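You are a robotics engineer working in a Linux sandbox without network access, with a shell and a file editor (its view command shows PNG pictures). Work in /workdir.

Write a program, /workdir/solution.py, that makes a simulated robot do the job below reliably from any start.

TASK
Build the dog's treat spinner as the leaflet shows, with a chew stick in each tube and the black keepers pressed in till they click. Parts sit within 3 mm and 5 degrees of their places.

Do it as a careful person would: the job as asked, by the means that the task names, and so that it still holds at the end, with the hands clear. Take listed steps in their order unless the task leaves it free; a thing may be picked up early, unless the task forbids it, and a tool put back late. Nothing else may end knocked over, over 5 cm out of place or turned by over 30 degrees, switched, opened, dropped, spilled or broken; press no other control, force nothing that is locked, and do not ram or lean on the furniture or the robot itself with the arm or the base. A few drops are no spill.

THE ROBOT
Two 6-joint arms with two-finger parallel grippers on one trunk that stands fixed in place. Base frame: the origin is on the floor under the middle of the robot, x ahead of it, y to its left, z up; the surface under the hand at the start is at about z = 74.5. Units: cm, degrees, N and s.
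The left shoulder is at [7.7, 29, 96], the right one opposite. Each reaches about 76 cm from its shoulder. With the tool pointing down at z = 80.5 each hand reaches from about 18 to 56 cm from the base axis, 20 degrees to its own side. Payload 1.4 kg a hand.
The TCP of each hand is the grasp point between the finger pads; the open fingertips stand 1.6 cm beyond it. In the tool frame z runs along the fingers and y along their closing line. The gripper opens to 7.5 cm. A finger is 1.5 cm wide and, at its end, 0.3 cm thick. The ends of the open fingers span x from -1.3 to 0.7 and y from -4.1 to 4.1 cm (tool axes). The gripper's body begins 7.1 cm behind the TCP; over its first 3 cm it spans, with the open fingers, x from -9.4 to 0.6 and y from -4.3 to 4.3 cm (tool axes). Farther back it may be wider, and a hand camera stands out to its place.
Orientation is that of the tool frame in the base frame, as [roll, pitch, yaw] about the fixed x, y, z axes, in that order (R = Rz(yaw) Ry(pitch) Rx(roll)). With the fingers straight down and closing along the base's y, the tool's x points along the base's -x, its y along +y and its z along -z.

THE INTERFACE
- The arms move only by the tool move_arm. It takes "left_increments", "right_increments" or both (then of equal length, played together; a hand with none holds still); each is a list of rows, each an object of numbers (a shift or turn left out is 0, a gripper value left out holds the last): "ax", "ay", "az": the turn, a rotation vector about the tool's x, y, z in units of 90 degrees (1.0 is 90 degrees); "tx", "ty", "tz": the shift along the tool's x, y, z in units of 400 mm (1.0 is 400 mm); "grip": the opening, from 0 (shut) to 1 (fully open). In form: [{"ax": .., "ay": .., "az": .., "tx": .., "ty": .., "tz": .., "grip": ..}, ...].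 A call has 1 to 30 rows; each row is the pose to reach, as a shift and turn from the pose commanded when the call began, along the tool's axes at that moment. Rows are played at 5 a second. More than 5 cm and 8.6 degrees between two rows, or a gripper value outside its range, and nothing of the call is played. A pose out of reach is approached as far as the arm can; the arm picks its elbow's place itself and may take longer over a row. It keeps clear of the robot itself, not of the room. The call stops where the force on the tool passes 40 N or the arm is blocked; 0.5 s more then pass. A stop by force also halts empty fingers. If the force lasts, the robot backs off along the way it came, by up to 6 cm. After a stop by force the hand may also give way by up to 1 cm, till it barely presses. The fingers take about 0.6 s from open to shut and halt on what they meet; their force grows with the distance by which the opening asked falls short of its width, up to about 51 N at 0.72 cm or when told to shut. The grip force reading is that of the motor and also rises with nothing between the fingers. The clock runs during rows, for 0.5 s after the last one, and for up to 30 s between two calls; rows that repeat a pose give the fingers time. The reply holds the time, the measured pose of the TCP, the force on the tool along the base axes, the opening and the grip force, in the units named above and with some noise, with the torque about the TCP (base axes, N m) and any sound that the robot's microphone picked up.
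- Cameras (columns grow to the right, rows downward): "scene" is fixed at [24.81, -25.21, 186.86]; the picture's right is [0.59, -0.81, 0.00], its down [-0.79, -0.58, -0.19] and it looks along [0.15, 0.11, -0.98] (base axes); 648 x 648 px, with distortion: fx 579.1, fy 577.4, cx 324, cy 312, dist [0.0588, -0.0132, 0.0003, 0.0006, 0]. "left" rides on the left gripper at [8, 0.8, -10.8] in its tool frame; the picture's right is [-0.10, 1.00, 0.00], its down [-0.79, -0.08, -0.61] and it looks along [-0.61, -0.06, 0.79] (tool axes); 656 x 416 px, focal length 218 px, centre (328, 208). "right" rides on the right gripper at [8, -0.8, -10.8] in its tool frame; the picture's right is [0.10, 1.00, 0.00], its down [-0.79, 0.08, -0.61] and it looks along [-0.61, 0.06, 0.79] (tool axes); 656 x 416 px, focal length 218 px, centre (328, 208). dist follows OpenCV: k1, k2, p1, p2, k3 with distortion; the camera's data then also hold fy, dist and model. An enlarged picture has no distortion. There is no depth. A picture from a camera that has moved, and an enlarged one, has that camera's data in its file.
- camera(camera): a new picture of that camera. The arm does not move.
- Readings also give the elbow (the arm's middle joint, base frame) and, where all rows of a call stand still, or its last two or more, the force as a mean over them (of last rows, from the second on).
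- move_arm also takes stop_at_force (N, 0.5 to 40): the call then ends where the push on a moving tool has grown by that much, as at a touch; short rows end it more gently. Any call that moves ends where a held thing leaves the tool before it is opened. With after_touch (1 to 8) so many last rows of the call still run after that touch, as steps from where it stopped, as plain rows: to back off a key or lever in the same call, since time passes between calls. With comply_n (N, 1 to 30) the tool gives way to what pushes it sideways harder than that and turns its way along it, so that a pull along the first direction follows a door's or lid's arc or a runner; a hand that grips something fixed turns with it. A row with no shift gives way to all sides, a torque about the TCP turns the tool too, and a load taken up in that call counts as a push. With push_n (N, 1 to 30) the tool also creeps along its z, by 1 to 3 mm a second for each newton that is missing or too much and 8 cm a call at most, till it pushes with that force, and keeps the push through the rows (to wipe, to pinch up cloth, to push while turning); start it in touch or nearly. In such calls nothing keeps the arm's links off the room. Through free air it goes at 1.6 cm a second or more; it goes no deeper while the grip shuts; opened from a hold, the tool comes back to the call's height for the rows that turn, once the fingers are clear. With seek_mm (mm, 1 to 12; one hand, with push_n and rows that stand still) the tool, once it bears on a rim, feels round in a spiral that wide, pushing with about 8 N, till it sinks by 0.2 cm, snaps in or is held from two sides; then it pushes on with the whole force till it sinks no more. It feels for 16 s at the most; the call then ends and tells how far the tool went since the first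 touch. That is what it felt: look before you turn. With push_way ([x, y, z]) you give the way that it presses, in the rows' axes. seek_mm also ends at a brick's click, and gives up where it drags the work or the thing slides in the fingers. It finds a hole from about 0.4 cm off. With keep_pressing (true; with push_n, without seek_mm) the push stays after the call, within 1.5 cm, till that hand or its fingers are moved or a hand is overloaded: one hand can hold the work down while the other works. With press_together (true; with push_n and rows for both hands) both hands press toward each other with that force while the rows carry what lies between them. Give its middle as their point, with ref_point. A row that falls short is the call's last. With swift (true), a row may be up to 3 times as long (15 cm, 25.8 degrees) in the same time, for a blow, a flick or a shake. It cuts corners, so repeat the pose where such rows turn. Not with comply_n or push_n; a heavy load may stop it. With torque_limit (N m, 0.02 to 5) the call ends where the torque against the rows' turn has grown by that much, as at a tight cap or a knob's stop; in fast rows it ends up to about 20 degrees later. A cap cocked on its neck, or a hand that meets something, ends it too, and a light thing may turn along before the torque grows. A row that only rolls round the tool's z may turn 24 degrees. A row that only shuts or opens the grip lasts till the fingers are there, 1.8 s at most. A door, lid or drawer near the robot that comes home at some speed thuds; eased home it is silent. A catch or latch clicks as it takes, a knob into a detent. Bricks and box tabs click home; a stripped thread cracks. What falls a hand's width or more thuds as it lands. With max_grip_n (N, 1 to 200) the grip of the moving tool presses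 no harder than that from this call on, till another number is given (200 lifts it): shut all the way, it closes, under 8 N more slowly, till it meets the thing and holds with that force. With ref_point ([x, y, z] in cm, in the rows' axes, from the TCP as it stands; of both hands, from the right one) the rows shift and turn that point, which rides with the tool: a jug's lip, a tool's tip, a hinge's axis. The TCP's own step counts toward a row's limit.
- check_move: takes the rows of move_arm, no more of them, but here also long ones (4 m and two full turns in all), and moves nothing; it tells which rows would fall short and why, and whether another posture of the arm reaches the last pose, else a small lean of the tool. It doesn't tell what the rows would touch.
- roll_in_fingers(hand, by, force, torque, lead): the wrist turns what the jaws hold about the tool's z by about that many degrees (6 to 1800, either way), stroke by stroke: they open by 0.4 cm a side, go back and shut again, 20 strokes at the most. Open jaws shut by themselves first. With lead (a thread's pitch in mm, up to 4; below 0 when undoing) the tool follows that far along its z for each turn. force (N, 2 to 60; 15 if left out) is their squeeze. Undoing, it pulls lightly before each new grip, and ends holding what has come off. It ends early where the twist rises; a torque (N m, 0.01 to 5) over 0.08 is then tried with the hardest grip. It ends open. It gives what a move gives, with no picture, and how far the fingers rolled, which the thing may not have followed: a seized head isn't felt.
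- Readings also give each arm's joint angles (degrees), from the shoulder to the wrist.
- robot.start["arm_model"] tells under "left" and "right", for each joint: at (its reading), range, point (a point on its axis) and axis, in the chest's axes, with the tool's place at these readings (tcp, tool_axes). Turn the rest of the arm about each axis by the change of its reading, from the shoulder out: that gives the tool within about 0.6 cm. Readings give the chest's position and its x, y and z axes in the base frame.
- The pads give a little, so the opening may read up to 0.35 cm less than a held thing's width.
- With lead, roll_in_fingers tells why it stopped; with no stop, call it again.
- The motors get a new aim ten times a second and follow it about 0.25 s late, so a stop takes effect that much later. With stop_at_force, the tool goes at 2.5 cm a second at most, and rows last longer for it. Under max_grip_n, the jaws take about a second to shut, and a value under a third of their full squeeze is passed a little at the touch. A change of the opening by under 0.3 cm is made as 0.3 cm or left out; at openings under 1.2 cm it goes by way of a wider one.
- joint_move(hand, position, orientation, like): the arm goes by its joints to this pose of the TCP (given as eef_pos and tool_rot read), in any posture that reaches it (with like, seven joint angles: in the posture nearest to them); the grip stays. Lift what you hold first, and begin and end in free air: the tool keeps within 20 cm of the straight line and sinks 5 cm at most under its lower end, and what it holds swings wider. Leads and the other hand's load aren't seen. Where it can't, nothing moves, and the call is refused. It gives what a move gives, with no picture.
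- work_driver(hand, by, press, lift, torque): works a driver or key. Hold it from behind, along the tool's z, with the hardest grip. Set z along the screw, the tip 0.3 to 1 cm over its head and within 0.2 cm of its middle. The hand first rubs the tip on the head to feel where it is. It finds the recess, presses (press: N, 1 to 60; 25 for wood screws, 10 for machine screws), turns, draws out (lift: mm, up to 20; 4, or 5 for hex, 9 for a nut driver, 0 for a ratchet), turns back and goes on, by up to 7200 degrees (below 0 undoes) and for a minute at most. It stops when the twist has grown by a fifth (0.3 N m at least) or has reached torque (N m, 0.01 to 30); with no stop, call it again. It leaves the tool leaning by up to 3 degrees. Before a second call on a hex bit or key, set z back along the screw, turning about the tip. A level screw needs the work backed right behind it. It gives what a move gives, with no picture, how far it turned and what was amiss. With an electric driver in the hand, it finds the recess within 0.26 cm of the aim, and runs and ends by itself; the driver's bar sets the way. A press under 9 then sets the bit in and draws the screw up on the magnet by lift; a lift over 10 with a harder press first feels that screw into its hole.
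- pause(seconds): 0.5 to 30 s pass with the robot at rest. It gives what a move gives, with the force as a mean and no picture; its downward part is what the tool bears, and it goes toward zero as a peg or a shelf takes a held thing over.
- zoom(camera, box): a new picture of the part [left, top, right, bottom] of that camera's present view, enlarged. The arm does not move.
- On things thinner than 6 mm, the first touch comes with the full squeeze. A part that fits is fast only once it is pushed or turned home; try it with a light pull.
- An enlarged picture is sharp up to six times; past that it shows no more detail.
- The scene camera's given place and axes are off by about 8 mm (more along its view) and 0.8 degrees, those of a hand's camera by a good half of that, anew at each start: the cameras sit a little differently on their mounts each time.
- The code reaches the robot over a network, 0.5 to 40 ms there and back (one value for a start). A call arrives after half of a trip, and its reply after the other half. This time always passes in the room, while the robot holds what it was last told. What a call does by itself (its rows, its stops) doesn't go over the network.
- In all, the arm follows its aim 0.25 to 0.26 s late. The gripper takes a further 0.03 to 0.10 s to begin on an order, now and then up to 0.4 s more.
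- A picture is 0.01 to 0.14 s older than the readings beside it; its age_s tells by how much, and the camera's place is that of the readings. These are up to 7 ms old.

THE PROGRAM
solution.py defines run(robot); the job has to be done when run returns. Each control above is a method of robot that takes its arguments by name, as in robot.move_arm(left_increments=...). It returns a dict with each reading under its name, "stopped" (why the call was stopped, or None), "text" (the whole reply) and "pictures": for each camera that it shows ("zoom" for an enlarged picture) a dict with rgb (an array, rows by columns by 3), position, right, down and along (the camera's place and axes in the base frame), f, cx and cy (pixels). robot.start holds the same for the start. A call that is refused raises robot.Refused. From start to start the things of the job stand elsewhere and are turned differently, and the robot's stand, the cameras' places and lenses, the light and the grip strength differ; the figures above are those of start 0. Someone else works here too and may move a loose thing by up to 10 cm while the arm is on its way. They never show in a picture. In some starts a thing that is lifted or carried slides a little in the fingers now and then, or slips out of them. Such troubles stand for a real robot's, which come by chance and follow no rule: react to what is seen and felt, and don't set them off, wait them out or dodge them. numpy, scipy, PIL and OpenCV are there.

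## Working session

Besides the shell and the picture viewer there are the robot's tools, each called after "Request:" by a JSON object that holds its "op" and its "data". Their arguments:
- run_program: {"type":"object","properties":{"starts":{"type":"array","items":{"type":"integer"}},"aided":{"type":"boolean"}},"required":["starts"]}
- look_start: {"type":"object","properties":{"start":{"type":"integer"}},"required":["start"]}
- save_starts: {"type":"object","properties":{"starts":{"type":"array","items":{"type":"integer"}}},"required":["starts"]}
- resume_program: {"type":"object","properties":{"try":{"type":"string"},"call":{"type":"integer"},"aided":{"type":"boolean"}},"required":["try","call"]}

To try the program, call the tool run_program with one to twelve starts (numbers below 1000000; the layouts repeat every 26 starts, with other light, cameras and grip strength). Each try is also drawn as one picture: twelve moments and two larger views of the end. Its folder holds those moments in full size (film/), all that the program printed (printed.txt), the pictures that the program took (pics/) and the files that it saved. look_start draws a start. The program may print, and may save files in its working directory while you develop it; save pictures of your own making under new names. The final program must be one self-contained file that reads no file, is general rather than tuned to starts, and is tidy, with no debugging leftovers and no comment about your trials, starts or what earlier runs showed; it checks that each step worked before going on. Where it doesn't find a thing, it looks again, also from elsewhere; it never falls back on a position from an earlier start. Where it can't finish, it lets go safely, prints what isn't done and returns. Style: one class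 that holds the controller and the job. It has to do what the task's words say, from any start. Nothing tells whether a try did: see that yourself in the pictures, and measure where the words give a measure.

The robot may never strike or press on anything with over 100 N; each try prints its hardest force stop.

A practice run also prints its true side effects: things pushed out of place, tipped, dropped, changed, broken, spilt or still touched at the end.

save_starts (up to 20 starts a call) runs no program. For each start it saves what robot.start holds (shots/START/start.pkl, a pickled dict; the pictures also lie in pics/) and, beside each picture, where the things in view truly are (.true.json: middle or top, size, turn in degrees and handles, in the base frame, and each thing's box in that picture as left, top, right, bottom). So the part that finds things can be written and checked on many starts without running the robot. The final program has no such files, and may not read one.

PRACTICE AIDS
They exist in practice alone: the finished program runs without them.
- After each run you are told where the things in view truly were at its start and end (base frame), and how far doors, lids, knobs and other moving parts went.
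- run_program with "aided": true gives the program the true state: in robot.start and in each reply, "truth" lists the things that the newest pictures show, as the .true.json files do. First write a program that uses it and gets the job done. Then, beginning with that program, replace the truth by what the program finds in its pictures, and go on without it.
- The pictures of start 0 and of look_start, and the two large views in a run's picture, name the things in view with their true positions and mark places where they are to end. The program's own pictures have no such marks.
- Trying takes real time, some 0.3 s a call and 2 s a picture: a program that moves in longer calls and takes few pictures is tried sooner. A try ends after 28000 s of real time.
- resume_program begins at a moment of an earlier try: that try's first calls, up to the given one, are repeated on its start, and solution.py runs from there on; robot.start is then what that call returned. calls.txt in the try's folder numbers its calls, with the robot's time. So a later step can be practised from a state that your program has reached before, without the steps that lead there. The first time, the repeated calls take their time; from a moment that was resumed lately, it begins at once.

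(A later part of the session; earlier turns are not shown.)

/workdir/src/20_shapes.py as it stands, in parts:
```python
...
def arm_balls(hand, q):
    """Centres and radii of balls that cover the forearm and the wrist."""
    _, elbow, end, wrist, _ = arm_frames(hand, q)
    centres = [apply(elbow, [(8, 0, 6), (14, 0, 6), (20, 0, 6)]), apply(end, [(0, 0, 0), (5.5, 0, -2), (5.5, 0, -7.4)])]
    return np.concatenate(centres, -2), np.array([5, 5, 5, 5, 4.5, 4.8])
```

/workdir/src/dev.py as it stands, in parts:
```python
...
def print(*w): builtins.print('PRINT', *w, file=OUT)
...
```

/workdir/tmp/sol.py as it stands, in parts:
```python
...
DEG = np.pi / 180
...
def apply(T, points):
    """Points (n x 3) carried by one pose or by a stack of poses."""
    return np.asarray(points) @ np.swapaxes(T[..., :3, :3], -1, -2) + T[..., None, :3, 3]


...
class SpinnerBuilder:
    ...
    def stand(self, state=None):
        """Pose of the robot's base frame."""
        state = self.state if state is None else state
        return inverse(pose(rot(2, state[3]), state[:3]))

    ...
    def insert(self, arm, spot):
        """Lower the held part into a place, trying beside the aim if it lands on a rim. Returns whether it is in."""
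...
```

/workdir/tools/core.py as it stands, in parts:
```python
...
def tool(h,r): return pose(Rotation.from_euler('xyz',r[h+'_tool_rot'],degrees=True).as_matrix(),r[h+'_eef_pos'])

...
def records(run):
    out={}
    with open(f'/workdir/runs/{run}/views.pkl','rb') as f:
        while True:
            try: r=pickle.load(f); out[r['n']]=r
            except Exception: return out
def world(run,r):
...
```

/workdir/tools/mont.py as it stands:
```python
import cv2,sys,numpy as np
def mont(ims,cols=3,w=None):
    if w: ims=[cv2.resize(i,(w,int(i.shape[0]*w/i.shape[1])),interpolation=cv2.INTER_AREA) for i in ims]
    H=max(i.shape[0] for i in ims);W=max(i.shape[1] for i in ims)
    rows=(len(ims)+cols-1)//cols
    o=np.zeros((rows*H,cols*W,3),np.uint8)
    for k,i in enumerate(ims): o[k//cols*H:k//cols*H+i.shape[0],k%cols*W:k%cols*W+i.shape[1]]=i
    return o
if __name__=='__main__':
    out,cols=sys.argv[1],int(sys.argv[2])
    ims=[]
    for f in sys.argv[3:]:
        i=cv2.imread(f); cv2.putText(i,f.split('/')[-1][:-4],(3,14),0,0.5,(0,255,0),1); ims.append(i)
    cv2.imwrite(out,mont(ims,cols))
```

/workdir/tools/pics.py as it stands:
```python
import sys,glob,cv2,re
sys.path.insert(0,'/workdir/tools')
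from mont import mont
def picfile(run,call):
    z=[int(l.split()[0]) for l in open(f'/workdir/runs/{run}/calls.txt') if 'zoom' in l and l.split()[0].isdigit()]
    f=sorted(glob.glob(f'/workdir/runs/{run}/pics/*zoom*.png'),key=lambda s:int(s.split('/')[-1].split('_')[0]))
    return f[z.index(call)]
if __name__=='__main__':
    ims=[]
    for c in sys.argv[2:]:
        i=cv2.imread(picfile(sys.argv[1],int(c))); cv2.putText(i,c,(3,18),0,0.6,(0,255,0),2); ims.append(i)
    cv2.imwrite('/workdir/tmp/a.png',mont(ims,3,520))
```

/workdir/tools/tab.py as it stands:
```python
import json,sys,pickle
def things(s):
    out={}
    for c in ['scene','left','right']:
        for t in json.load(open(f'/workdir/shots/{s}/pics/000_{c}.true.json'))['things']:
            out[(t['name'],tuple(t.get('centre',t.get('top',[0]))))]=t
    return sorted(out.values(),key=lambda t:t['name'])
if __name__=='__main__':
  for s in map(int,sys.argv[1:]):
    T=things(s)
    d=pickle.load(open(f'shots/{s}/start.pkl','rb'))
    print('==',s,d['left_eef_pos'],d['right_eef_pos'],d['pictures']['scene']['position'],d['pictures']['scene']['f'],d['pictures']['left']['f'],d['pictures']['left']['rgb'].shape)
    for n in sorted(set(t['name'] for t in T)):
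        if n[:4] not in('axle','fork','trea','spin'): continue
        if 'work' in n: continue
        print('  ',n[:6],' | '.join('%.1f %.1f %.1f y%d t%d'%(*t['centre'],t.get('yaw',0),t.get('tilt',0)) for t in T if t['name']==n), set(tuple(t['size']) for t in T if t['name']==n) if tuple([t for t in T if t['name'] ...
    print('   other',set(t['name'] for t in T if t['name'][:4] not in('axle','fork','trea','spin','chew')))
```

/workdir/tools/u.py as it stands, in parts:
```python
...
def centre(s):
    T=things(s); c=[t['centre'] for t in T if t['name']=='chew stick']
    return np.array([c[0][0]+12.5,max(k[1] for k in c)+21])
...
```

```bash
cd /workdir && cat src/80_act.py src/90_job.py src/dev.py src/spy.py
```

```text
    # ------------------------------------------------------------ handling parts

    @staticmethod
    def around(part):
        return apply(part.T, box(*(np.abs(part.shape.corners).max(0) + 1.5)))

    def see_hold(self, arm, *focuses):
        """Look at how the held part sits in the fingers. Returns whether it could be made out."""
        part = arm.held
        view = self.look(arm, self.around(part), *focuses)
        T, best, least = self.tool(arm), None, 0.4
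        for shifts, turns, rng in (((0.15, 0.05, 0.15), (1, 3, 1), None), ((0.8, 0.1, 0.8), (3, 15, 3), self.rng)):
            part.T = T @ arm.hold
            share = fit_pose(part, [view], self.things(), spread(shifts, turns, T[:3, :3]), 2 * shifts[0], rng)
            self.note("hold", np.array(view.fit), round(share, 2), difference(inverse(T) @ part.T, arm.hold) * [1, 1, 1, 57, 57, 57])
            if share > least:
                best, least = inverse(T) @ part.T, share
            if share > 0.65:
                break
        if best is not None:
            arm.hold = best
        part.T = T @ arm.hold
        return best is not None

    def roomy_opening(self, T, width, part):
        """How far the fingers may open around a part at the tool pose T."""
        obstacles = self.obstacles(part)
        for gap in (1.0, 0.7, 0.45):
            balls = hand_balls(round(float(width), 1), gap + 0.15)
            if clearance(apply(T[None], balls[:, :3]), balls[:, 3], obstacles).min() > 0:
                return width + 2 * gap
        return width + 2 * FINGER_GAP

    def pick(self, plan):
        """Grasp the plan's part and lift it, if it is still where it was and comes to sit well in the fingers."""
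        arm, part, planned = plan.arm, plan.part, plan.part.T @ plan.grasp
        self.note('PLAN', part.kind, arm.name, round(plan.cost, 1), plan.width, part.T[:3, 3], 'z', planned[:3, 2], 'x', planned[:3, 0], apply(plan.grasp, [PAD_POINT]))
        above = shift(3.5 * unit(Z - planned[2, 1] * planned[:3, 1]))
        part.failed.append((arm, planned))
        self.travel(arm, self.joints_for(arm, above @ planned)[0], min(plan.width + 2, FULL_OPENING))
        if not self.track(part, [self.look(arm, self.around(part))]):
            return self.lose(part)
        T = part.T @ plan.grasp
        if np.dot(apart(T, planned), (1, 5)) > 1.2:
            return
        self.slide(arm, above @ T, opening=self.roomy_opening(T, plan.width, part))
        self.slide(arm, T, stop_at_force=25)
        self.grip(arm, 0, max_grip_n=self.GRIP_FORCE[part.kind])
        if abs(arm.opening + 0.15 - plan.width) < 0.45:
            arm.held, arm.hold, arm.plan, arm.origin = part, inverse(plan.grasp), plan, T
            self.slide(arm, above @ T)
            if self.see_hold(arm):
                part.failed.pop()
                return
            self.slide(arm, T, in_touch=True)
        self.let_go(arm, part, plan.width)

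    def let_go(self, arm, part, width=0.0):
        """Open the fingers, lift them off a part and see where it has come to rest."""
        arm.held = None
        self.grip(arm, self.roomy_opening(self.tool(arm), max(width, arm.opening + 0.1), part))
        self.rise(arm, 3.5)
        if not part.seat and not self.track(part, [self.look(arm, self.around(part))]):
            self.lose(part)

    def has_clicked(self, arm):
        """Whether the held part is a keeper that has snapped into its post, and so must not be pulled."""
        return arm.held.kind == "keeper" and self.clicks > arm.plan.clicks and apart(arm.held.T, arm.plan.seat.T)[0] < 2

    def put_back(self, arm):
        arm.held.failed.append((arm, arm.origin))
        self.travel(arm, self.joints_for(arm, shift(3.5 * Z) @ arm.origin)[0])
        self.slide(arm, shift(0.2 * Z) @ arm.origin, 0.5, in_touch=True)
        self.let_go(arm, arm.held)

    def put(self, arm):
        """Bring the held part to the best of its plan's places, or else back, and let go there."""
        part, spot = arm.held, arm.plan.seat
        if not self.has_clicked(arm):
            spot, arm.hold = self.choose_place(arm)
            if spot is None:
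                return self.put_back(arm)
            self.note("put", spot.seat, spot.T[:3, 3], spot.T[:3, 2], "tool z", (spot.T @ inverse(arm.hold))[:3, 2])
            spot.cost += 3
            if not self.insert(arm, spot):
                return self.rise(arm, max(0.5, spot.way[2] - (part.T - spot.T)[2, 3]))
        if spot.seat and (not spot.pressed or self.press(arm)):
            part.seat, spot.part = spot, part
        elif spot.seat:
            part.failed.append((arm, self.tool(arm)))
        self.let_go(arm, part)

    def insert(self, arm, spot):
        """Lower the held part into a place, trying beside the aim if it lands on a rim. Returns whether it is in."""
        def tool_at(offset):
            return shift(offset) @ spot.T @ inverse(arm.hold)

        self.travel(arm, self.joints_for(arm, tool_at(spot.way))[0])
        self.see_hold(arm)
        if self.joints_for(arm, tool_at([spot.way * Z, spot.proud * Z]))[1].min() < -1:
            return False
        if spot.way[0]:
            self.slide(arm, tool_at(spot.way * Z))
        part, ready = arm.held, (max(spot.entry, spot.proud) + 0.5) * Z
        mouth = [spot.T[:3, 3] + (FOOT[part.kind] + spot.entry + 0.8) * Z + box(2.2, 1.5, 1.5)] * (spot.entry > 1)
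        # The camera judges distance less well than direction, so most tries lie along its line of sight.
        along = unit((spot.T - self.camera(arm))[:3, 3] * (1, 1, 0))
        for a, b in ((0, 0), (-1, 0), (1, 0), (0, 0), (0, 1), (0, -1), (-1.8, 0), (1.8, 0), (-1, 1), (1, -1), (-1, -1), (1, 1)):
            aside = 0.2 * (a * along + b * np.cross(Z, along)) * (1, not spot.pressed, 0)
            self.slide(arm, tool_at(aside + ready), 0.5)
            self.see_hold(arm, *mouth)
            self.slide(arm, tool_at(aside + ready - 0.2 * Z))
            if self.sink(arm, spot, lambda offset: tool_at(aside + offset)):
                if not spot.entry:
                    return True
                self.see_hold(arm, *mouth)
                if spot.pressed:
                    self.centre(arm, spot, tool_at)
                self.note("in", difference(part.T, shift(spot.proud * Z) @ spot.T) * [1, 1, 1, 57, 57, 57])
                if within(part.T, shift(spot.proud * Z) @ spot.T, SNUG[part.kind]):
                    return True
            if self.has_clicked(arm) or not spot.entry:
                break
            self.rise(arm, spot.entry + 1.2 - (part.T - spot.T)[2, 3])
        return self.has_clicked(arm)

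    def sink(self, arm, spot, tool_at):
        """Go down step by step, wiggling where something resists. Returns whether the part got all the way down."""
        foot = apply(arm.hold, [FOOT[arm.held.kind] * Z * bool(spot.entry)])[0]
        wiggle = rot(2, np.arange(12) * 60 * DEG) @ X * np.r_[[0.25] * 11, 0][:, None]

        def reach(offsets, newtons):
            self.bear(arm, tool_at(offsets), foot, -newtons * Z)
            self.note("sink", np.reshape(offsets, (-1, 3))[-1, 2].round(2), newtons, apply(self.tool(arm) - tool_at(0 * Z), [foot])[0], arm.force)
            return apply(self.tool(arm) - tool_at(0 * Z), [foot])[0, 2]

        first, last = max(spot.entry - 0.45, spot.proud), spot.proud - 0.15 * (not spot.proud)
        for aim in np.linspace(first, last, min(int((first - last) / 0.45) + 2, 7) if spot.entry else 1):
            height = reach(aim * Z, 0)
            if height > max(aim, spot.proud + 0.1) + 0.33:
                reach(wiggle + height * Z, 4)
                height = reach(aim * Z, 0)
                if height > max(aim, spot.proud + 0.1) + 0.3:
                    break
        if height > aim + 0.15:
            self.unsettle(0.1)
            reach((height - 0.05) * Z, 0)
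        return height < spot.proud + 0.45

    def centre(self, arm, spot, tool_at):
        """Nudge the held keeper along its slot till it is flush with its post."""
        aim = -0.1 * Z
        for _ in range(4):
            miss = (arm.held.T - spot.T)[:3, 3] @ spot.T[:3, 1]
            self.note("centre", round(miss, 2))
            if abs(miss) < 0.06 or self.has_clicked(arm):
                break
            aim = aim - np.clip(miss, -0.15, 0.15) * spot.T[:3, 1]
            self.slide(arm, tool_at(aim), in_touch=True)
            self.see_hold(arm)

    def press(self, arm):
        """Bear down ever harder on the held keeper, as long as it stays put. Returns whether it has clicked."""
        start, point, moved = self.tool(arm), arm.hold[:3, 3], -0.2 * Z
        for newtons in (0, 2, *range(5, 39, 3)):
            if self.has_clicked(arm) or np.linalg.norm(arm.force) > 33 or np.linalg.norm(moved) > 0.5 + 0.06 * newtons:
                break
            self.bear(arm, shift(moved * Z) @ start, point, -newtons * Z)
            moved = apply(self.tool(arm) - start, [point])[0]
            self.note("press", newtons, moved, arm.force, self.clicks)
        self.bear(arm, start, point, 0 * Z)
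        self.unsettle(0.1)
        return self.has_clicked(arm)

    def push(self, part):
        """Push a part that no grasp can reach to a better place, with the shut fingertips."""
        choice = self.plan_push(part)
        if choice is None:
            return
        arm, T, way, after = choice
        self.note("DRAG", part.kind, arm.name, part.T[:3, 3], way, T[:3, 2], apply(T, [FINGERTIP]))
        self.travel(arm, self.joints_for(arm, shift(3 * Z) @ T)[0], 0)
        self.slide(arm, T, 0.5, stop_at_force=15)
        self.slide(arm, shift(way) @ T, 0.5, stop_at_force=15)
        self.slide(arm, shift(way - 0.4 * unit(way)) @ T)
        self.rise(arm, 3)
        part.T, part.failed = after, []

    # ------------------------------------------------------------ the job

    def inspect(self, part):
        """Look at a built part, if need be from several sides. One that is off is done anew, unless more is built on it."""
        seat = part.seat
        for offset in ((-15, 0, 17), (-8, 8, 22), (-8, -8, 22)):
            view = self.look_from(seat.T[:3, 3], offset, 7)
            part.done = self.track(part, [view]) and within(part.T, seat.T, IN_PLACE[part.kind])
            self.note("INSPECT", part.kind, part.done, np.array(view.fit), difference(part.T, seat.T) * [1, 1, 1, 57, 57, 57])
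            if part.done:
                break
        part.checked, part.T = True, seat.T
        upon = {"post": "tube", "tube": "keeper", "keeper": "keeper"}.get(part.kind)
        if not part.done and not any(other.seat and other.kind == upon and abs((other.T - part.T)[1, 3]) < 4 for other in self.parts):
            self.lose(part)

    def free_seats(self, kind):
        """The seats of a kind that are still empty, with their colours, in order towards the side where such parts lie."""
        order = 1 if kind in ("tube", "stick") else -1
        return [(seat, colour) for seat, colour in zip(self.seats[kind], KIT[kind]) if not seat.part][::order]

    def make_room(self, part, seat):
        """Set aside what keeps a part from being grasped or built in, or else push the part clear."""
        for other in self.in_the_way(part, shift(-3 * Z) @ seat.T, 3) + self.in_the_way(part, part.T, 2):
            plan = self.plan(other, seat, np.array([part.T[:3, 3], seat.T[:3, 3]]))
            if plan:
                return self.pick(plan)
        part = (self.in_the_way(part, seat.T, 0.2) + [part])[0]
        self.doubted.append(part.T[:3, 3])
        self.push(part)

    def fetch(self, kind):
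        """Pick up the part of a kind that is easiest to build in next."""
        pairs = []
        for seat, colour in self.free_seats(kind):
            loose = [part for part in self.parts if (part.kind, part.colour) == (kind, colour) and not part.seat]
            for part in loose:
                if not seat.pressed and any(within(T, seat.T, IN_PLACE[kind]) for T in part.T @ like_turns(kind)):
                    part.seat, seat.part = seat, part
                    return None
            plans = [plan for part in loose if (plan := self.plan(part, seat))]
            if plans:
                return self.pick(min(plans, key=lambda plan: plan.cost))
            pairs += [(part, seat) for part in loose]
        self.stalls += 1
        part, seat = pairs[self.stalls // 3 % len(pairs)]
        if self.stalls % 3 == 1:
            self.doubted += [part.T[:3, 3]] + [other.T[:3, 3] for other in self.in_the_way(part, seat.T, 0.2)]
        else:
            self.make_room(part, seat)

    def step(self):
        """Do the next thing that the job needs. Returns False once nothing more can be done."""
        holder = next((arm for arm in self.arms if arm.held), None)
        unchecked = next((part for part in self.parts if part.seat and not part.checked), None)
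        kind = next((kind for kind in KIT if self.free_seats(kind)), None)
        at_hand = any(part.kind == kind and not part.seat for part in self.parts)
        if not self.missing():
            self.surveys = 0
        if holder:
            self.put(holder)
        elif self.doubted:
            self.search_around(self.doubted.pop())
        elif unchecked:
            self.inspect(unchecked)
        elif self.missing() and self.surveys < (2 if at_hand else len(self.SURVEY_LINES)):
            self.surveys += 1
            self.survey(self.SURVEY_LINES[self.surveys - 1])
        elif at_hand and self.stalls < 30:
            self.fetch(kind)
        else:
            return False
        return True

    def recover(self):
        """After a stop, see whether the hand still holds its part, and get it out of touch."""
        arm = self.moving
        self.read(self.robot.pause(seconds=1))
        self.unsettle(0.3)
        if arm.held and self.has_clicked(arm):
            self.slide(arm, shift(0.2 * Z) @ self.tool(arm), in_touch=True)
            return
        if arm.held and arm.opening < EMPTY_OPENING:
            self.lose(arm.held)
            arm.held = None
        elif not arm.held and arm.opening > EMPTY_OPENING:
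            self.grip(arm, arm.opening + 0.6)
        self.rise(arm, 3)

    def work(self, most):
        """Take steps till none is left, going on after stops."""
        stopped = False
        for _ in range(most):
            try:
                if stopped:
                    stopped = False
                    self.recover()
                if not self.step():
                    return
            except (InterruptedError, self.robot.Refused) as trouble:
                print("Stopped:", trouble)
                stopped = True

    def build(self):
        """Do the whole job, look it over once more, and clear the hands."""
        for arm in self.arms:
            self.drive(arm, self.rows_between(arm, [arm.q, REST[arm.name]]))
        self.work(300)
        for part in self.parts:
            part.checked = part.kind != "tube"
        self.work(30)
        for arm in self.arms:
            if arm.held:
                self.put_back(arm)
            self.rest(arm)
        undone = [f"{kind} {k + 1}" for kind in KIT for k, seat in enumerate(self.seats[kind]) if not (seat.part and seat.part.done)]
        print("Not in place, counting from the left: " + ", ".join(undone) if undone else "The spinner is built.")


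def run(robot):
    SpinnerBuilder(robot).build()
import pickle, time, traceback, builtins
np.set_printoptions(precision=2, suppress=True, linewidth=200, legacy='1.25')
OUT = open('log.txt', 'w', buffering=1); VIEWS = open('views.pkl', 'wb')
def print(*w): builtins.print('PRINT', *w, file=OUT)
_mt = make_tile
def make_tile(picture, view):
    t = _mt(picture, view); t.picture = picture; return t
class Spy:
    def __init__(s, robot, b=None): s.r = robot; s.start = robot.start; s.Refused = robot.Refused; s.n = 0; s.truth = None
    def __getattr__(s, name):
        def f(**k):
            s.n += 1; r = getattr(s.r, name)(**k)
            if name == 'zoom': r['pictures']['zoom']['call'] = s.n
            if 'truth' in r and r['truth']: s.truth = r['truth']
            return r
        return f
class Dev(SpinnerBuilder):
    def note(self, *w): builtins.print(self.robot.n, *w, file=OUT)
    def extra(self):
        r = self.reply; return [l for l in r['text'].splitlines() if not l.startswith(('left', 'right', 'time', 'chest', 'stops so'))]
    def drive(self, arm, joints, opening=None, in_touch=False, **o):
        super().drive(arm, joints, opening, in_touch, **o)
        if len(joints): self.note('  drive', arm.name[0], len(joints), 't%.0f' % self.reply['time'], self.tool(arm)[:3, 3], 'err', difference(arm.reading, arm_frames(arm.name, np.array(joints[-1]))[-1]) * [1, 1, 1, 57, 57, 57], 'F', arm.force)
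    def send(self, arm, rows, **o):
        try: super().send(arm, rows, **o)
        finally:
            if self.extra(): self.note('EXTRA', *self.extra())
    def recover(self):
        self.troubles = getattr(self, 'troubles', 0) + 1
        if self.troubles > 12: raise SystemExit
        super().recover()
    def press(self, arm):
        ok = super().press(arm)
        if ok: self.see_hold(arm); self.note('BIAS', difference(arm.held.T, arm.plan.seat.T) * [1, 1, 1, 57, 57, 57])
        return ok
    def grip(self, arm, opening, **o):
        super().grip(arm, opening, **o); self.note('  grip', opening, arm.opening, self.reply[arm.name + '_grasp_force'], 'F', arm.force)
    def look(self, arm, *f):
        before = self.state.copy(), self.cov.copy()
        v = super().look(arm, *f)
        pickle.dump(dict(n=self.robot.n, arm=arm.name, q=arm.q, opening=arm.opening, before=before, state=self.state, T=v.T, blinds=v.blinds, mat=v.mat, fit=v.fit, truth=self.robot.truth,
                         pics=[{k: x for k, x in t.picture.items() if k != 'rgb'} for t in v.tiles], hold=arm.hold if arm.held else None,
                         parts=[(p.kind, p.colour, p.T, p.seat.on_base if p.seat else None, p is arm.held) for p in self.parts]), VIEWS); VIEWS.flush()
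        return v
def run(robot):
    b = Dev(Spy(robot))
    try: b.build()
    except BaseException: b.note('CRASH', traceback.format_exc())
    try: b.note('TRUTH', [(t['name'][-5:], t['centre'], t.get('tilt')) for t in robot.camera(camera='scene').get('truth', [])])
    except Exception: pass
    b.note('END cpu', time.process_time())
import pickle, time, traceback
np.set_printoptions(precision=2, suppress=True, linewidth=200, legacy='1.25')
_mt = make_tile
def make_tile(picture, view):
    t = _mt(picture, view); t.picture = picture; return t
class Spy:
    def __init__(s, robot, b=None): s.r = robot; s.start = robot.start; s.Refused = robot.Refused; s.n = 0; s.truth = None
    def __getattr__(s, name):
        def f(**k):
            s.n += 1; r = getattr(s.r, name)(**k)
            if 'truth' in r and r['truth']: s.truth = r['truth']
            return r
        return f
class Dev(SpinnerBuilder):
    data = []; out = open('log.txt', 'w', buffering=1)
    def note(self, *w): print(self.robot.n, *w, file=self.out)
    def extra(self):
        r = self.reply; return [r['stopped'] or ''] + [l for l in r['text'].splitlines() if not l.startswith(('left', 'right', 'time', 'chest'))]
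    def drive(self, arm, joints, opening=None, in_touch=False, **o):
        ok = super().drive(arm, joints, opening, in_touch, **o)
        self.note('  drive', arm.name[0], len(joints), 't%.0f' % self.reply['time'], self.tool(arm)[:3, 3], 'err', difference(arm.reading, arm_frames(arm.name, np.array(joints[-1]))[-1]) * [1, 1, 1, 57, 57, 57], 'F', arm.force, *self.extra())
        if in_touch: self.data.append((arm.name, np.array(joints[-1]), arm.q.copy(), arm.force, self.reply[arm.name + '_torque'])); pickle.dump(self.data, open('data.pkl', 'wb'))
        return ok
    def grip(self, arm, opening, **o):
        super().grip(arm, opening, **o); self.note('  grip', opening, arm.opening, self.reply[arm.name + '_grasp_force'], 'F', arm.force, *self.extra())
```

```bash
cd /workdir && ls tools && cat tools/ed.py tools/rep.py tools/lg.sh tools/show.py tools/build.py && cat tools/core.py | head -120
```

```text
build.py
core.py
ed.py
kin0.py
lg.sh
mont.py
pics.py
presses.py
rep.py
show.py
tab.py
u.py
def sub(f,old,new,count=1):
    p='/workdir/src/'+f+'.py'; s=open(p).read()
    assert s.count(old)>=1,('missing',f,old[:70]); assert count!=1 or s.count(old)==1,('many',f,old[:70])
    open(p,'w').write(s.replace(old,new))
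def between(f,a,b,new):
    p='/workdir/src/'+f+'.py'; s=open(p).read(); i=s.index(a); j=s.index(b,i+1) if b else len(s)
    open(p,'w').write(s[:i]+new+s[j:])
import sys,re,glob
for pat in sys.argv[1:]:
  for d in sorted(glob.glob(f'/workdir/runs/{pat}*'),key=lambda s:int(s.split('start')[1])):
    L=open(d+'/log.txt').read().splitlines(); out=[]; snap=[]; ins=0
    for i,l in enumerate(L):
        w=l.split()
        if len(w)<2: continue
        if w[1]=='PLAN': out.append(f'{w[0]}{w[2][0]}{w[3][0].upper()}'); ins=0
        if w[1]=='DRAG': out.append(w[0]+'DRAG')
        if w[1]=='put': out[-1]+='>'+('S' if w[2]=='True' else 'w'); ins=0
        if w[1]=='sink' and not L[i-2].split()[1]=='sink':
            ins+=1
            if ins>1: out[-1]+='*'
        if w[1]=='press' and 'snap' in L[i-2]: out[-1]+=f'({w[2]}N)'
        if w[1]=='INSPECT' and w[3]!='True': out.append('BAD')
        if w[1]=='track' and float(w[3])>0.55 and float(w[3])<0.65: out.append(f'[{w[0]}trk{w[3]}]')
        if w[0]=='PRINT': out.append('{'+re.sub(r'stopped in row \d+ |; the comm.*|The | is not where it was|\(the read.*','',l[6:])[:70]+'}')
        if w[1]=='CRASH': out.append('CRASH '+' | '.join(x.strip() for x in L[-5:-2]))
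        if w[1]=='END': out.append(f'END{w[0]} cpu{float(w[3]):.0f}')
    print(d.split('/')[-1]+':',*out)
#!/bin/bash
# lg.sh RUN from to [all]
awk -v a=$2 -v b=$3 '$1+0>0{n=$1} n>=a && n<=b' /workdir/runs/$1/log.txt | grep -vE "^[0-9]+ (post|keeper|tube|stick) [a-z]+ [0-9.]+ \[[^]]*\] 0\.[0-3]" | ( [ -n "$4" ] && cat || grep -v "  drive" ) | tr -s ' ' | sed 's/\[ /[/g; s/ \]/]/g' | cut -c1-170
import sys; sys.path.insert(0,'/workdir/tools')
from core import *
run=sys.argv[1]; R=records(run); ims=[]
for a in sys.argv[2:]:
    n=int(a.rstrip('wz')); r=R[min(k for k in R if k>=n)]; b,arm=world(run,r); o=overlay(b,getview(run,r))
    for i in (o[:1] if a[-1]=='w' else o[1:] if a[-1]=='z' else o): cv2.putText(i,a,(3,18),0,0.6,(0,255,0),2); ims.append(i)
save('a',mont(ims,2 if len(ims)<5 else 3,656 if len(ims)<5 else 520))
import glob,sys
def source(extra=()):
    return ''.join(open(f).read() for f in sorted(glob.glob('/workdir/src/[0-9]*.py'))+[f'/workdir/src/{e}.py' for e in extra])
if __name__=='__main__':
    s=source(sys.argv[1:]); compile(s,'solution.py','exec'); open('/workdir/solution.py','w').write(s); print(len(s.splitlines()),'lines')
import os
os.environ['OPENBLAS_NUM_THREADS']='1'
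import glob,sys
sys.path.insert(0,'/workdir/tools')
from u import *
import build
open('/workdir/tmp/sol.py','w').write(build.source()); sys.path.insert(0,'/workdir/tmp')
from sol import *
def draw(tile,seen,motion=np.eye(4),edges=True,col=(255,0,255),im=None):
    if im is None:
        im=(255*(tile.rgb/255).clip(0,1)**0.75).astype(np.uint8).copy(); im[tile.free==0]//=2
        if edges: im[tile.pixels[:,1],tile.pixels[:,0]]=(0,255,255)
    for s in seen:
        if s.tile is tile:
            for q in project(tile,apply(inverse(tile.view.T)@motion,s.points)): cv2.circle(im,tuple(int(v*16) for v in q.clip(-999,9999)),20,col,-1,cv2.LINE_AA,4)
    return im
def tool(h,r): return pose(Rotation.from_euler('xyz',r[h+'_tool_rot'],degrees=True).as_matrix(),r[h+'_eef_pos'])

KIND={'forked post':'post','axle keeper':'keeper','treat tube':'tube','chew stick':'stick'}
class Fake:
    def __init__(s,n): s.start=start(n%26)
def load_survey(run):
    n=int(run.split('start')[1]); st,cov,V=pickle.load(open(f'/workdir/runs/{run}/survey.pkl','rb'))
    b=SpinnerBuilder(Fake(n)); b.state=st if len(st)==43 else np.insert(st,4,[0,0,0]); views=[]
    for T,bl,pics in V:
        v=make_view(T,pics[0],bl); v.tiles+=[make_tile(p,v) for p in pics[1:]]; v.mat=np.median(colours_at(MAT_POINTS,v,b.things()),0); views.append(v)
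    return b,views,n%26
def truth(n):
    c=np.r_[centre(n),75.3]
    return [(KIND[t['name']],np.array(t['centre'])-c,t['tilt']) for t in things(n) if t['name'] in KIND]
def crops(b,p,views=None,size=220,zoomonly=False):
    out=[]
    for s in sightings(p,views or p.views,b.things()):
        if zoomonly and s.tile is s.tile.view.tiles[0]: continue
        uv=project(s.tile,apply(inverse(s.tile.view.T),s.points)); c=(uv.min(0)+uv.max(0))/2; r=np.ptp(uv,axis=0).max()*.7+4; k=size/2/r
        M=np.array([[k,0,size/2-k*c[0]],[0,k,size/2-k*c[1]]]); im=cv2.warpAffine(draw(s.tile,[],edges=False),M,(size,size))
        for q in (s.tile.edges@M[:,:2].T+M[:,2]).round().astype(int):
            if 0<=q.min() and q.max()<size: im[q[1],q[0]]=(0,255,255)
        for q in uv@M[:,:2].T+M[:,2]: cv2.circle(im,tuple(int(v*16) for v in q),14,(255,0,255),-1,cv2.LINE_AA,4)
        out.append(im)
    return out

import pics as _pics, functools
@functools.lru_cache(None)
def _files(run):
    z=[int(l.split()[0]) for l in open(f'/workdir/runs/{run}/calls.txt') if 'zoom' in l and l.split()[0].isdigit()]
    f=sorted(glob.glob(f'/workdir/runs/{run}/pics/*zoom*.png'),key=lambda s:int(s.split('/')[-1].split('_')[0]))
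    return dict(zip(z,f))
def records(run):
    out={}
    with open(f'/workdir/runs/{run}/views.pkl','rb') as f:
        while True:
            try: r=pickle.load(f); out[r['n']]=r
            except Exception: return out
def world(run,r):
    b=SpinnerBuilder(Fake(int(run.split('start')[1]))); b.state=r['state'].copy(); b.cov=r['before'][1].copy(); b.base.T=b.base_pose(b.state)
    for seat in itertools.chain(*b.seats.values()): seat.T=b.base.T@seat.on_base
    arm=b.arms[r['arm']=='right']; arm.q=r['q']; arm.opening=r['opening']; b.other(arm).q=REST[b.other(arm).name]
    for kind,colour,T,seat,held in r['parts']:
        p=Record(kind=kind,colour=colour,shape=SHAPES[kind],T=T,seat=None,done=False,failed=[],checked=True); b.parts.append(p)
        if seat is not None:
            p.seat=min(b.seats[kind],key=lambda s:abs(s.on_base[1,3]-seat[1,3])); p.seat.part=p; p.done=True; p.on_base=inverse(b.base.T)@T
        if held: arm.held,arm.hold=p,r['hold']
    return b,arm
def getview(run,r):
    P=[dict(p,rgb=cv2.imread(_files(run)[p['call']])[:,:,::-1].copy()) for p in r['pics']]
    v=make_view(r['T'],P[0],r['blinds']); v.tiles+=[make_tile(p,v) for p in P[1:]]; v.mat=r['mat']; v.fit=r['fit']; return v
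def overlay(b,v,things=None,edges=False):
    seen=[s for t in things or b.things() for s in sightings(t,[v],b.things())]
    return [draw(t,seen,edges=edges) for t in v.tiles]
def true_poses(run,R):
    """per record: true centres of parts in the frame of the estimated base, via the true base"""
    base=np.r_[centre(int(run.split('start')[1])%26),75.3]; out={}
    for n,r in R.items():
        for t in r['truth'] or []:
            if t['name']=='spinner base': base=np.r_[t['centre'][:2],75.3]
        out[n]=[(KIND[t['name']],np.array(t['centre'])-base+np.r_[r['state'][4:6],0],t) for t in r['truth'] or [] if t['name'] in KIND]
    return out
```

```bash
cd /workdir && ls runs/018_start6 && grep -n "leant" runs/018_start*/log.txt | cut -c1-260 | head -30; python3 - <<'E'
import json,glob
for s in (6,7,0,2):
    for f in sorted(glob.glob(f'/workdir/shots/{s}/pics/*scene*.true.json')):
        d=json.load(open(f))
        d=d if isinstance(d,list) else d.get('things',d)
        print(s,[ (t['name'],t.get('centre') or t.get('top'),t.get('size')) for t in d if not any(k in t['name'] for k in ('post','keeper','tube','stick'))])
E
```

```text
calls.txt
film
film.png
log.txt
pics
printed.txt
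solution.py
views.pkl
runs/018_start6/log.txt:2162:1857 EXTRA the left forearm leant on something, up to 9 N
runs/018_start6/log.txt:2165:1860 EXTRA the left forearm leant on something, up to 15 N
runs/018_start6/log.txt:2168:1863 EXTRA the left forearm leant on something, up to 22 N
runs/018_start6/log.txt:2170:1864 EXTRA the left forearm leant on something, up to 17 N
runs/018_start6/log.txt:2173:1865 EXTRA the left forearm leant on something, up to 13 N
runs/018_start6/log.txt:2176:1866 EXTRA the left forearm leant on something, up to 19 N
runs/018_start6/log.txt:2179:1867 EXTRA the left forearm leant on something, up to 14 N
runs/018_start6/log.txt:2182:1868 EXTRA the left forearm leant on something, up to 10 N
runs/018_start6/log.txt:2185:1869 EXTRA the left forearm leant on something, up to 17 N
runs/018_start6/log.txt:2187:1870 EXTRA the left forearm leant on something, up to 19 N
runs/018_start6/log.txt:2190:1873 EXTRA the left forearm leant on something, up to 24 N
runs/018_start6/log.txt:2192:1874 EXTRA the left forearm leant on something, up to 26 N
runs/018_start6/log.txt:2195:1875 EXTRA the left forearm leant on something, up to 22 N
runs/018_start6/log.txt:2198:1876 EXTRA the left forearm leant on something, up to 20 N
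runs/018_start6/log.txt:2201:1877 EXTRA the left forearm leant on something, up to 15 N
runs/018_start6/log.txt:2204:1878 EXTRA the left forearm leant on something, up to 18 N
runs/018_start6/log.txt:2206:1879 EXTRA the left forearm leant on something, up to 11 N
runs/018_start6/log.txt:2209:1882 EXTRA the left forearm leant on something, up to 8 N
runs/018_start6/log.txt:2211:1883 EXTRA the left forearm leant on something, up to 12 N
runs/018_start6/log.txt:2214:1884 EXTRA the left forearm leant on something, up to 10 N
runs/018_start6/log.txt:2217:1885 EXTRA the left forearm leant on something, up to 8 N
runs/018_start6/log.txt:2222:1888 EXTRA the left forearm leant on something, up to 12 N
runs/018_start6/log.txt:2224:1889 EXTRA the left forearm leant on something, up to 14 N
runs/018_start6/log.txt:2227:1892 EXTRA the left forearm leant on something, up to 18 N
runs/018_start6/log.txt:2229:1893 EXTRA the left forearm leant on something, up to 20 N
runs/018_start6/log.txt:2232:1894 EXTRA the left forearm leant on something, up to 24 N
runs/018_start6/log.txt:2235:1895 EXTRA the left forearm leant on something, up to 21 N
runs/018_start6/log.txt:2238:1896 EXTRA the left forearm leant on something, up to 18 N
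runs/018_start6/log.txt:2241:1897 EXTRA the left forearm leant on something, up to 15 N
runs/018_start6/log.txt:2243:1898 EXTRA the left forearm leant on something, up to 15 N
6 [('tea towel', [25.0, 75.2, 88.2], None), ('spinner base', [50.7, -2.5, 76.4], [27.0, 17.0, 2.2])]
7 [('tea towel', [30.0, 70.2, 88.2], None), ('ironing board', [20.0, 70.0, 43.9], [125.1, 38.0, 88.1])]
0 [('spinner base', [50.7, -7.5, 76.4], [27.0, 17.0, 2.2]), ('spinner work board', [50.7, -7.5, 75.9], [82.0, 34.0, 2.8])]
2 [('tea towel', [35.0, 80.2, 88.2], None), ('ironing board', [25.0, 80.0, 43.9], [125.1, 38.0, 88.1])]
```

```bash
cd /workdir && python3 - <<'E'
import sys; sys.path.insert(0,'tools')
from u import *
import json,glob
for s in range(26):
    c=centre(s); seen={}
    for f in sorted(glob.glob(f'/workdir/shots/{s}/pics/*.true.json')):
        d=json.load(open(f)); d=d if isinstance(d,list) else d.get('things',d)
        for t in d:
            if not any(k in t['name'] for k in ('post','keeper','tube','stick','spinner')):
                p=t.get('centre') or t.get('top')
                seen[t['name']]=(round(p[0]-c[0],1),round(p[1]-c[1],1),round(p[2]-75.3,1)),t.get('size'),t.get('turn')
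    print(s,c,seen)
E
grep -n "" runs/018_start6/printed.txt | tail -5 | cut -c1-300
```

```text
0 [50.7 -7.5] {}
1 [50.7  2.5] {}
2 [60.7  2.5] {'tea towel': ((np.float64(-25.7), np.float64(77.7), 12.9), None, None), 'ironing board': ((np.float64(-35.7), np.float64(77.5), -31.4), [125.1, 38.0, 88.1], None)}
3 [45.7  7.5] {}
4 [45.7  2.5] {}
5 [50.7 -2.5] {'tea towel': ((np.float64(-25.7), np.float64(77.7), 12.9), None, None), 'ironing board': ((np.float64(-35.7), np.float64(77.5), -31.4), [125.1, 38.0, 88.1], None)}
6 [50.7 -2.5] {'tea towel': ((np.float64(-25.7), np.float64(77.7), 12.9), None, None)}
7 [55.7 -7.5] {'tea towel': ((np.float64(-25.7), np.float64(77.7), 12.9), None, None), 'ironing board': ((np.float64(-35.7), np.float64(77.5), -31.4), [125.1, 38.0, 88.1], None)}
8 [55.7  7.5] {'tea towel': ((np.float64(-25.7), np.float64(77.7), 12.9), None, None), 'ironing board': ((np.float64(-35.7), np.float64(77.5), -31.4), [125.1, 38.0, 88.1], None)}
9 [55.7 -7.5] {'tea towel': ((np.float64(-25.7), np.float64(77.7), 12.9), None, None), 'ironing board': ((np.float64(-35.7), np.float64(77.5), -31.4), [125.1, 38.0, 88.1], None)}
10 [55.7  7.5] {}
11 [ 50.7 -12.5] {}
12 [50.7 -2.5] {}
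13 [50.7 -7.5] {}
14 [50.7 -7.5] {'tea towel': ((np.float64(-25.7), np.float64(77.7), 12.9), None, None), 'ironing board': ((np.float64(-35.7), np.float64(77.5), -31.4), [125.1, 38.0, 88.1], None)}
15 [50.7 -7.5] {}
16 [50.7 -2.5] {}
17 [50.7 -7.5] {}
18 [50.7 -2.5] {}
19 [60.7 -2.5] {}
20 [50.7  7.5] {}
21 [60.7 -7.5] {'tea towel': ((np.float64(-25.7), np.float64(77.7), 12.9), None, None), 'ironing board': ((np.float64(-35.7), np.float64(77.5), -31.4), [125.1, 38.0, 88.1], None)}
22 [ 45.7 -12.5] {'tea towel': ((np.float64(-25.7), np.float64(77.7), 12.9), None, None), 'ironing board': ((np.float64(-35.7), np.float64(77.5), -31.4), [125.1, 38.0, 88.1], None)}
23 [45.7 -7.5] {}
24 [60.7  2.5] {'tea towel': ((np.float64(-25.7), np.float64(77.7), 12.9), None, None), 'ironing board': ((np.float64(-35.7), np.float64(77.5), -31.4), [125.1, 38.0, 88.1], None)}
25 [50.7 -2.5] {'tea towel': ((np.float64(-25.7), np.float64(77.7), 12.9), None, None), 'ironing board': ((np.float64(-35.7), np.float64(77.5), -31.4), [125.1, 38.0, 88.1], None)}
```

View /workdir/runs/018_start6/film.png

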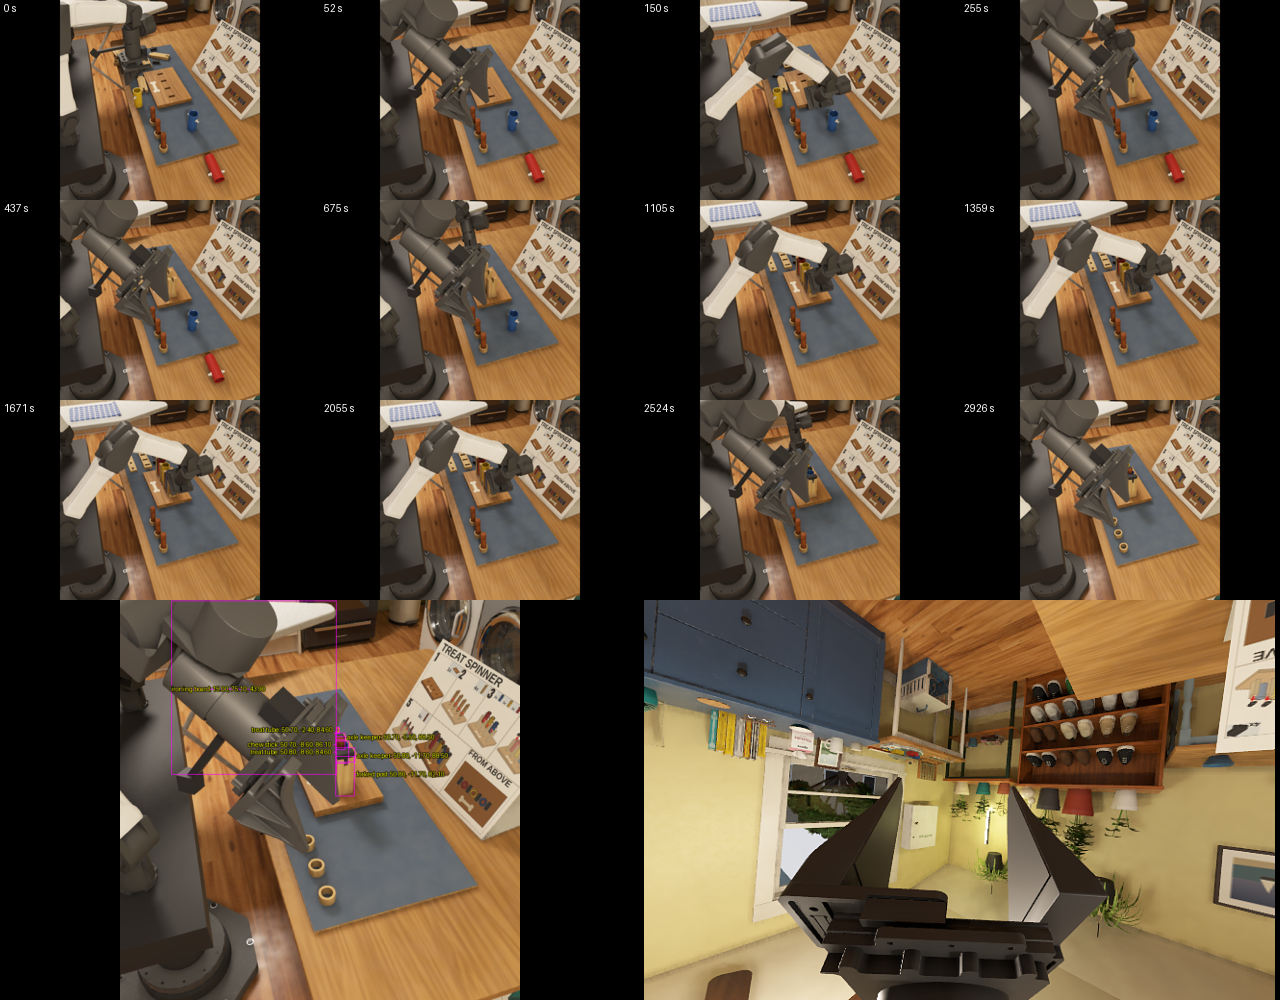

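```bash
cd /workdir && tools/lg.sh 018_start6 1850 1866 1; sed -n '1857p' runs/018_start6/calls.txt | cut -c1-300; python3 - <<'E'
import sys; sys.path.insert(0,'tools')
from core import *
np.set_printoptions(precision=1,suppress=True)
run='018_start6'; R=records(run)
for n in sorted(R):
    if 1850<n<1935:
        b,arm=world(run,R[n])
        c,r=arm_balls(arm.name,arm.q); c=apply(b.stand(),c)
        print(n,arm.name,arm.q/DEG,b.tool(arm)[:3,3],b.tool(arm)[:3,2],'| balls',*np.c_[c,r][2:], '| motor',apply(b.tool(arm),[(-4.4,0,-16.6)]))
E
```

```text
1850 drive l 2 t2212 [3.32 31.56 5.55] err [-0.02 0.05 0.13 -0.17 -0.07 0.25] F [-3.5 -0.9 0.7]
1851 drive l 4 t2214 [3.46 31.47 2.] err [0.16 -0.04 0.09 -0.16 -0.12 0.11] F [0. 0. 0.2]
1852 grip 0 3.89 51.3 F [-1.9 -0.6 0.3]
1853 drive l 4 t2217 [3.45 31.49 5.25] err [0.12 -0.02 -0.16 -0.11 0.16 0.17] F [0.5 0. -1.]
1855 hold [0.92 0.68] 0.81 [-0.08 0.01 -0.05 -0.24 -1.63 0.18]
1855 put False [-12.5 37.25 1.3] [0. 0. 1.] tool z [0. -0.73 -0.69]
1857 EXTRA the left forearm leant on something, up to 9 N
1857 drive l 34 t2227 [-11.87 38.03 5.69] err [0.52 -0.09 -0.12 0.89 -1.73 -0.85] F [3.5 -2. 0.7]
1859 hold [0.98 0.] 0.82 [-0.01 -0. 0.02 -0.13 0.86 0.18]
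1860 EXTRA the left forearm leant on something, up to 15 N
1860 drive l 4 t2229 [-12.01 37.96 4.63] err [0.51 -0.21 0.1 1.17 -1.91 -0.64] F [3.1 -3.9 3.6]
1862 hold [0.98 0.] 0.85 [-0.01 0. 0.01 -0.06 0.03 -0.02]
1863 EXTRA the left forearm leant on something, up to 22 N
1863 drive l 2 t2231 [-12.26 37.88 4.39] err [0.26 -0.27 0.04 0.83 -1.17 -0.79] F [1.7 -5.1 3.1]
1864 EXTRA the left forearm leant on something, up to 17 N
1864 drive l 2 t2232 [-12.58 37.83 3.91] err [-0.05 -0.34 0.31 -0.02 -0.18 -0.41] F [0.3 -4.9 2.1]
1864 sink 0.55 0 [-0.07 -0.31 0.86] [0.3 -4.9 2.1]
1865 EXTRA the left forearm leant on something, up to 13 N
1865 drive l 1 t2233 [-12.56 37.7 3.86] err [-0.04 -0.45 0.51 -0.9 0.19 0.] F [-0.1 -5.6 4.6]
1865 sink 0.3 0 [-0.06 -0.49 0.83] [-0.1 -5.6 4.6]
1866 EXTRA the left forearm leant on something, up to 19 N
1866 drive l 15 t2237 [-13.16 37.72 3.88] err [-0.67 -1.05 1.06 -3.53 2.11 0.6] F [-1.2 -5.1 3.5]
1866 sink 0.83 4 [-0.73 -0.44 0.84] [-1.2 -5.1 3.5]
1857 2227.2 s move_arm
1855 left [   9.    61.4  -34.6  -18.6  -44.1 -103.7] [ 3.5 31.5  5.2] [-0.  -0.7 -0.7] | balls [ 0.6 40.1 29.6  5. ] [ 4.5 40.8 27.6  5. ] [ 9.6 41.6 24.8  4.5] [ 8.9 41.5 19.5  4.8] | motor [[ 3.6 39.8 20.2]]
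1859 left [ 32.7  51.5   2.8 -26.9 -39.5  44.6] [-11.6  37.7   5.7] [ 0.  -0.7 -0.7] | balls [-11.6  54.   24.3   5. ] [-9.4 55.4 20.7  5. ] [-6.1 57.6 16.4  4.5] [-8.2 56.2 11.6  4.8] | motor [[-11.9  52.7  14. ]]
1862 left [ 32.9  51.8   4.  -29.1 -37.8  45.8] [-12.   37.8   4.7] [ 0.  -0.7 -0.7] | balls [-11.9  54.   23.8   5. ] [-9.8 55.4 20.1  5. ] [-6.4 57.6 15.8  4.5] [-8.5 56.2 11.   4.8] | motor [[-12.2  52.6  13.4]]
1872 left [ 33.6  52.7   3.7 -23.  -37.7  45.4] [-13.6  37.3   5.5] [-0.  -0.7 -0.7] | balls [-12.1  54.4  23.3   5. ] [-10.   55.8  19.5   5. ] [-7.2 57.8 14.8  4.5] [-9.6 56.1 10.3  4.8] | motor [[-13.1  52.7  13.2]]
1881 left [ 33.3  53.4   3.5 -26.  -37.9  45.5] [-13.   37.6   4.5] [-0.  -0.7 -0.7] | balls [-11.9  54.3  22.9   5. ] [-9.9 55.6 19.1  5. ] [-6.8 57.7 14.6  4.5] [-9.1 56.1  9.9  4.8] | motor [[-12.8  52.8  12.5]]
1887 left [ 33.2  54.4   2.8 -27.4 -38.1  45.6] [-12.5  37.8   3.9] [-0.  -0.7 -0.7] | balls [-11.7  54.3  22.5   5. ] [-9.7 55.7 18.7  5. ] [-6.5 57.8 14.2  4.5] [-8.7 56.3  9.6  4.8] | motor [[-12.5  52.9  12.1]]
1891 left [ 33.3  53.2   2.7 -25.2 -37.6  45.2] [-12.8  37.7   4.8] [-0.  -0.7 -0.7] | balls [-11.7  54.3  23.3   5. ] [-9.6 55.7 19.5  5. ] [-6.6 57.8 15.   4.5] [-8.8 56.3 10.4  4.8] | motor [[-12.5  52.8  12.9]]
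1900 left [ 33.3  53.9   1.9 -24.4 -38.   45.3] [-12.7  37.7   4.8] [-0.  -0.7 -0.7] | balls [-11.6  54.5  23.    5. ] [-9.5 55.9 19.3  5. ] [-6.4 57.9 14.7  4.5] [-8.7 56.3 10.1  4.8] | motor [[-12.4  52.9  12.7]]
1909 left [ 33.4  53.5   3.  -27.9 -38.   44.8] [-12.4  37.8   4. ] [ 0.  -0.7 -0.7] | balls [-11.8  54.3  23.    5. ] [-9.7 55.7 19.2  5. ] [-6.5 57.9 14.8  4.5] [-8.7 56.4 10.1  4.8] | motor [[-12.4  52.8  12.4]]
1915 left [ 33.6  53.5   3.2 -27.9 -37.9  44.8] [-12.4  37.8   4.1] [ 0.  -0.7 -0.7] | balls [-11.9  54.4  22.9   5. ] [-9.8 55.8 19.2  5. ] [-6.6 57.9 14.8  4.5] [-8.8 56.5 10.   4.8] | motor [[-12.4  52.8  12.4]]
1919 left [ 33.6  53.    2.3 -24.2 -37.7  44.5] [-12.9  37.6   5.3] [-0.  -0.7 -0.7] | balls [-11.8  54.5  23.5   5. ] [-9.6 56.  19.8  5. ] [-6.6 58.  15.3  4.5] [-8.9 56.5 10.6  4.8] | motor [[-12.5  52.8  13.3]]
1925 left [ 27.7  44.9  14.2 -36.8 -40.9  53.1] [-12.3  34.    5.8] [ 0.  -0.7 -0.7] | balls [-12.7  49.6  25.3   5. ] [-10.7  50.7  21.4   5. ] [-6.8 52.7 17.5  4.5] [-8.6 51.8 12.5  4.8] | motor [[-13.1  48.8  14.4]]
1928 left [ 26.1  47.   13.7 -38.1 -41.1  53.7] [-12.1  33.1   4.8] [ 0.  -0.7 -0.7] | balls [-12.   48.8  24.2   5. ] [-10.   49.8  20.2   5. ] [-6.1 51.7 16.3  4.5] [-8.  50.8 11.3  4.8] | motor [[-12.5  48.   13.3]]
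1933 left [ 25.7  49.2  13.9 -39.4 -41.4  53.9] [-12.5  32.7   3.5] [ 0.  -0.7 -0.7] | balls [-11.8  48.6  22.8   5. ] [-10.   49.5  18.8   5. ] [-6.2 51.4 14.7  4.5] [-8.1 50.5  9.8  4.8] | motor [[-12.6  47.7  11.9]]
```

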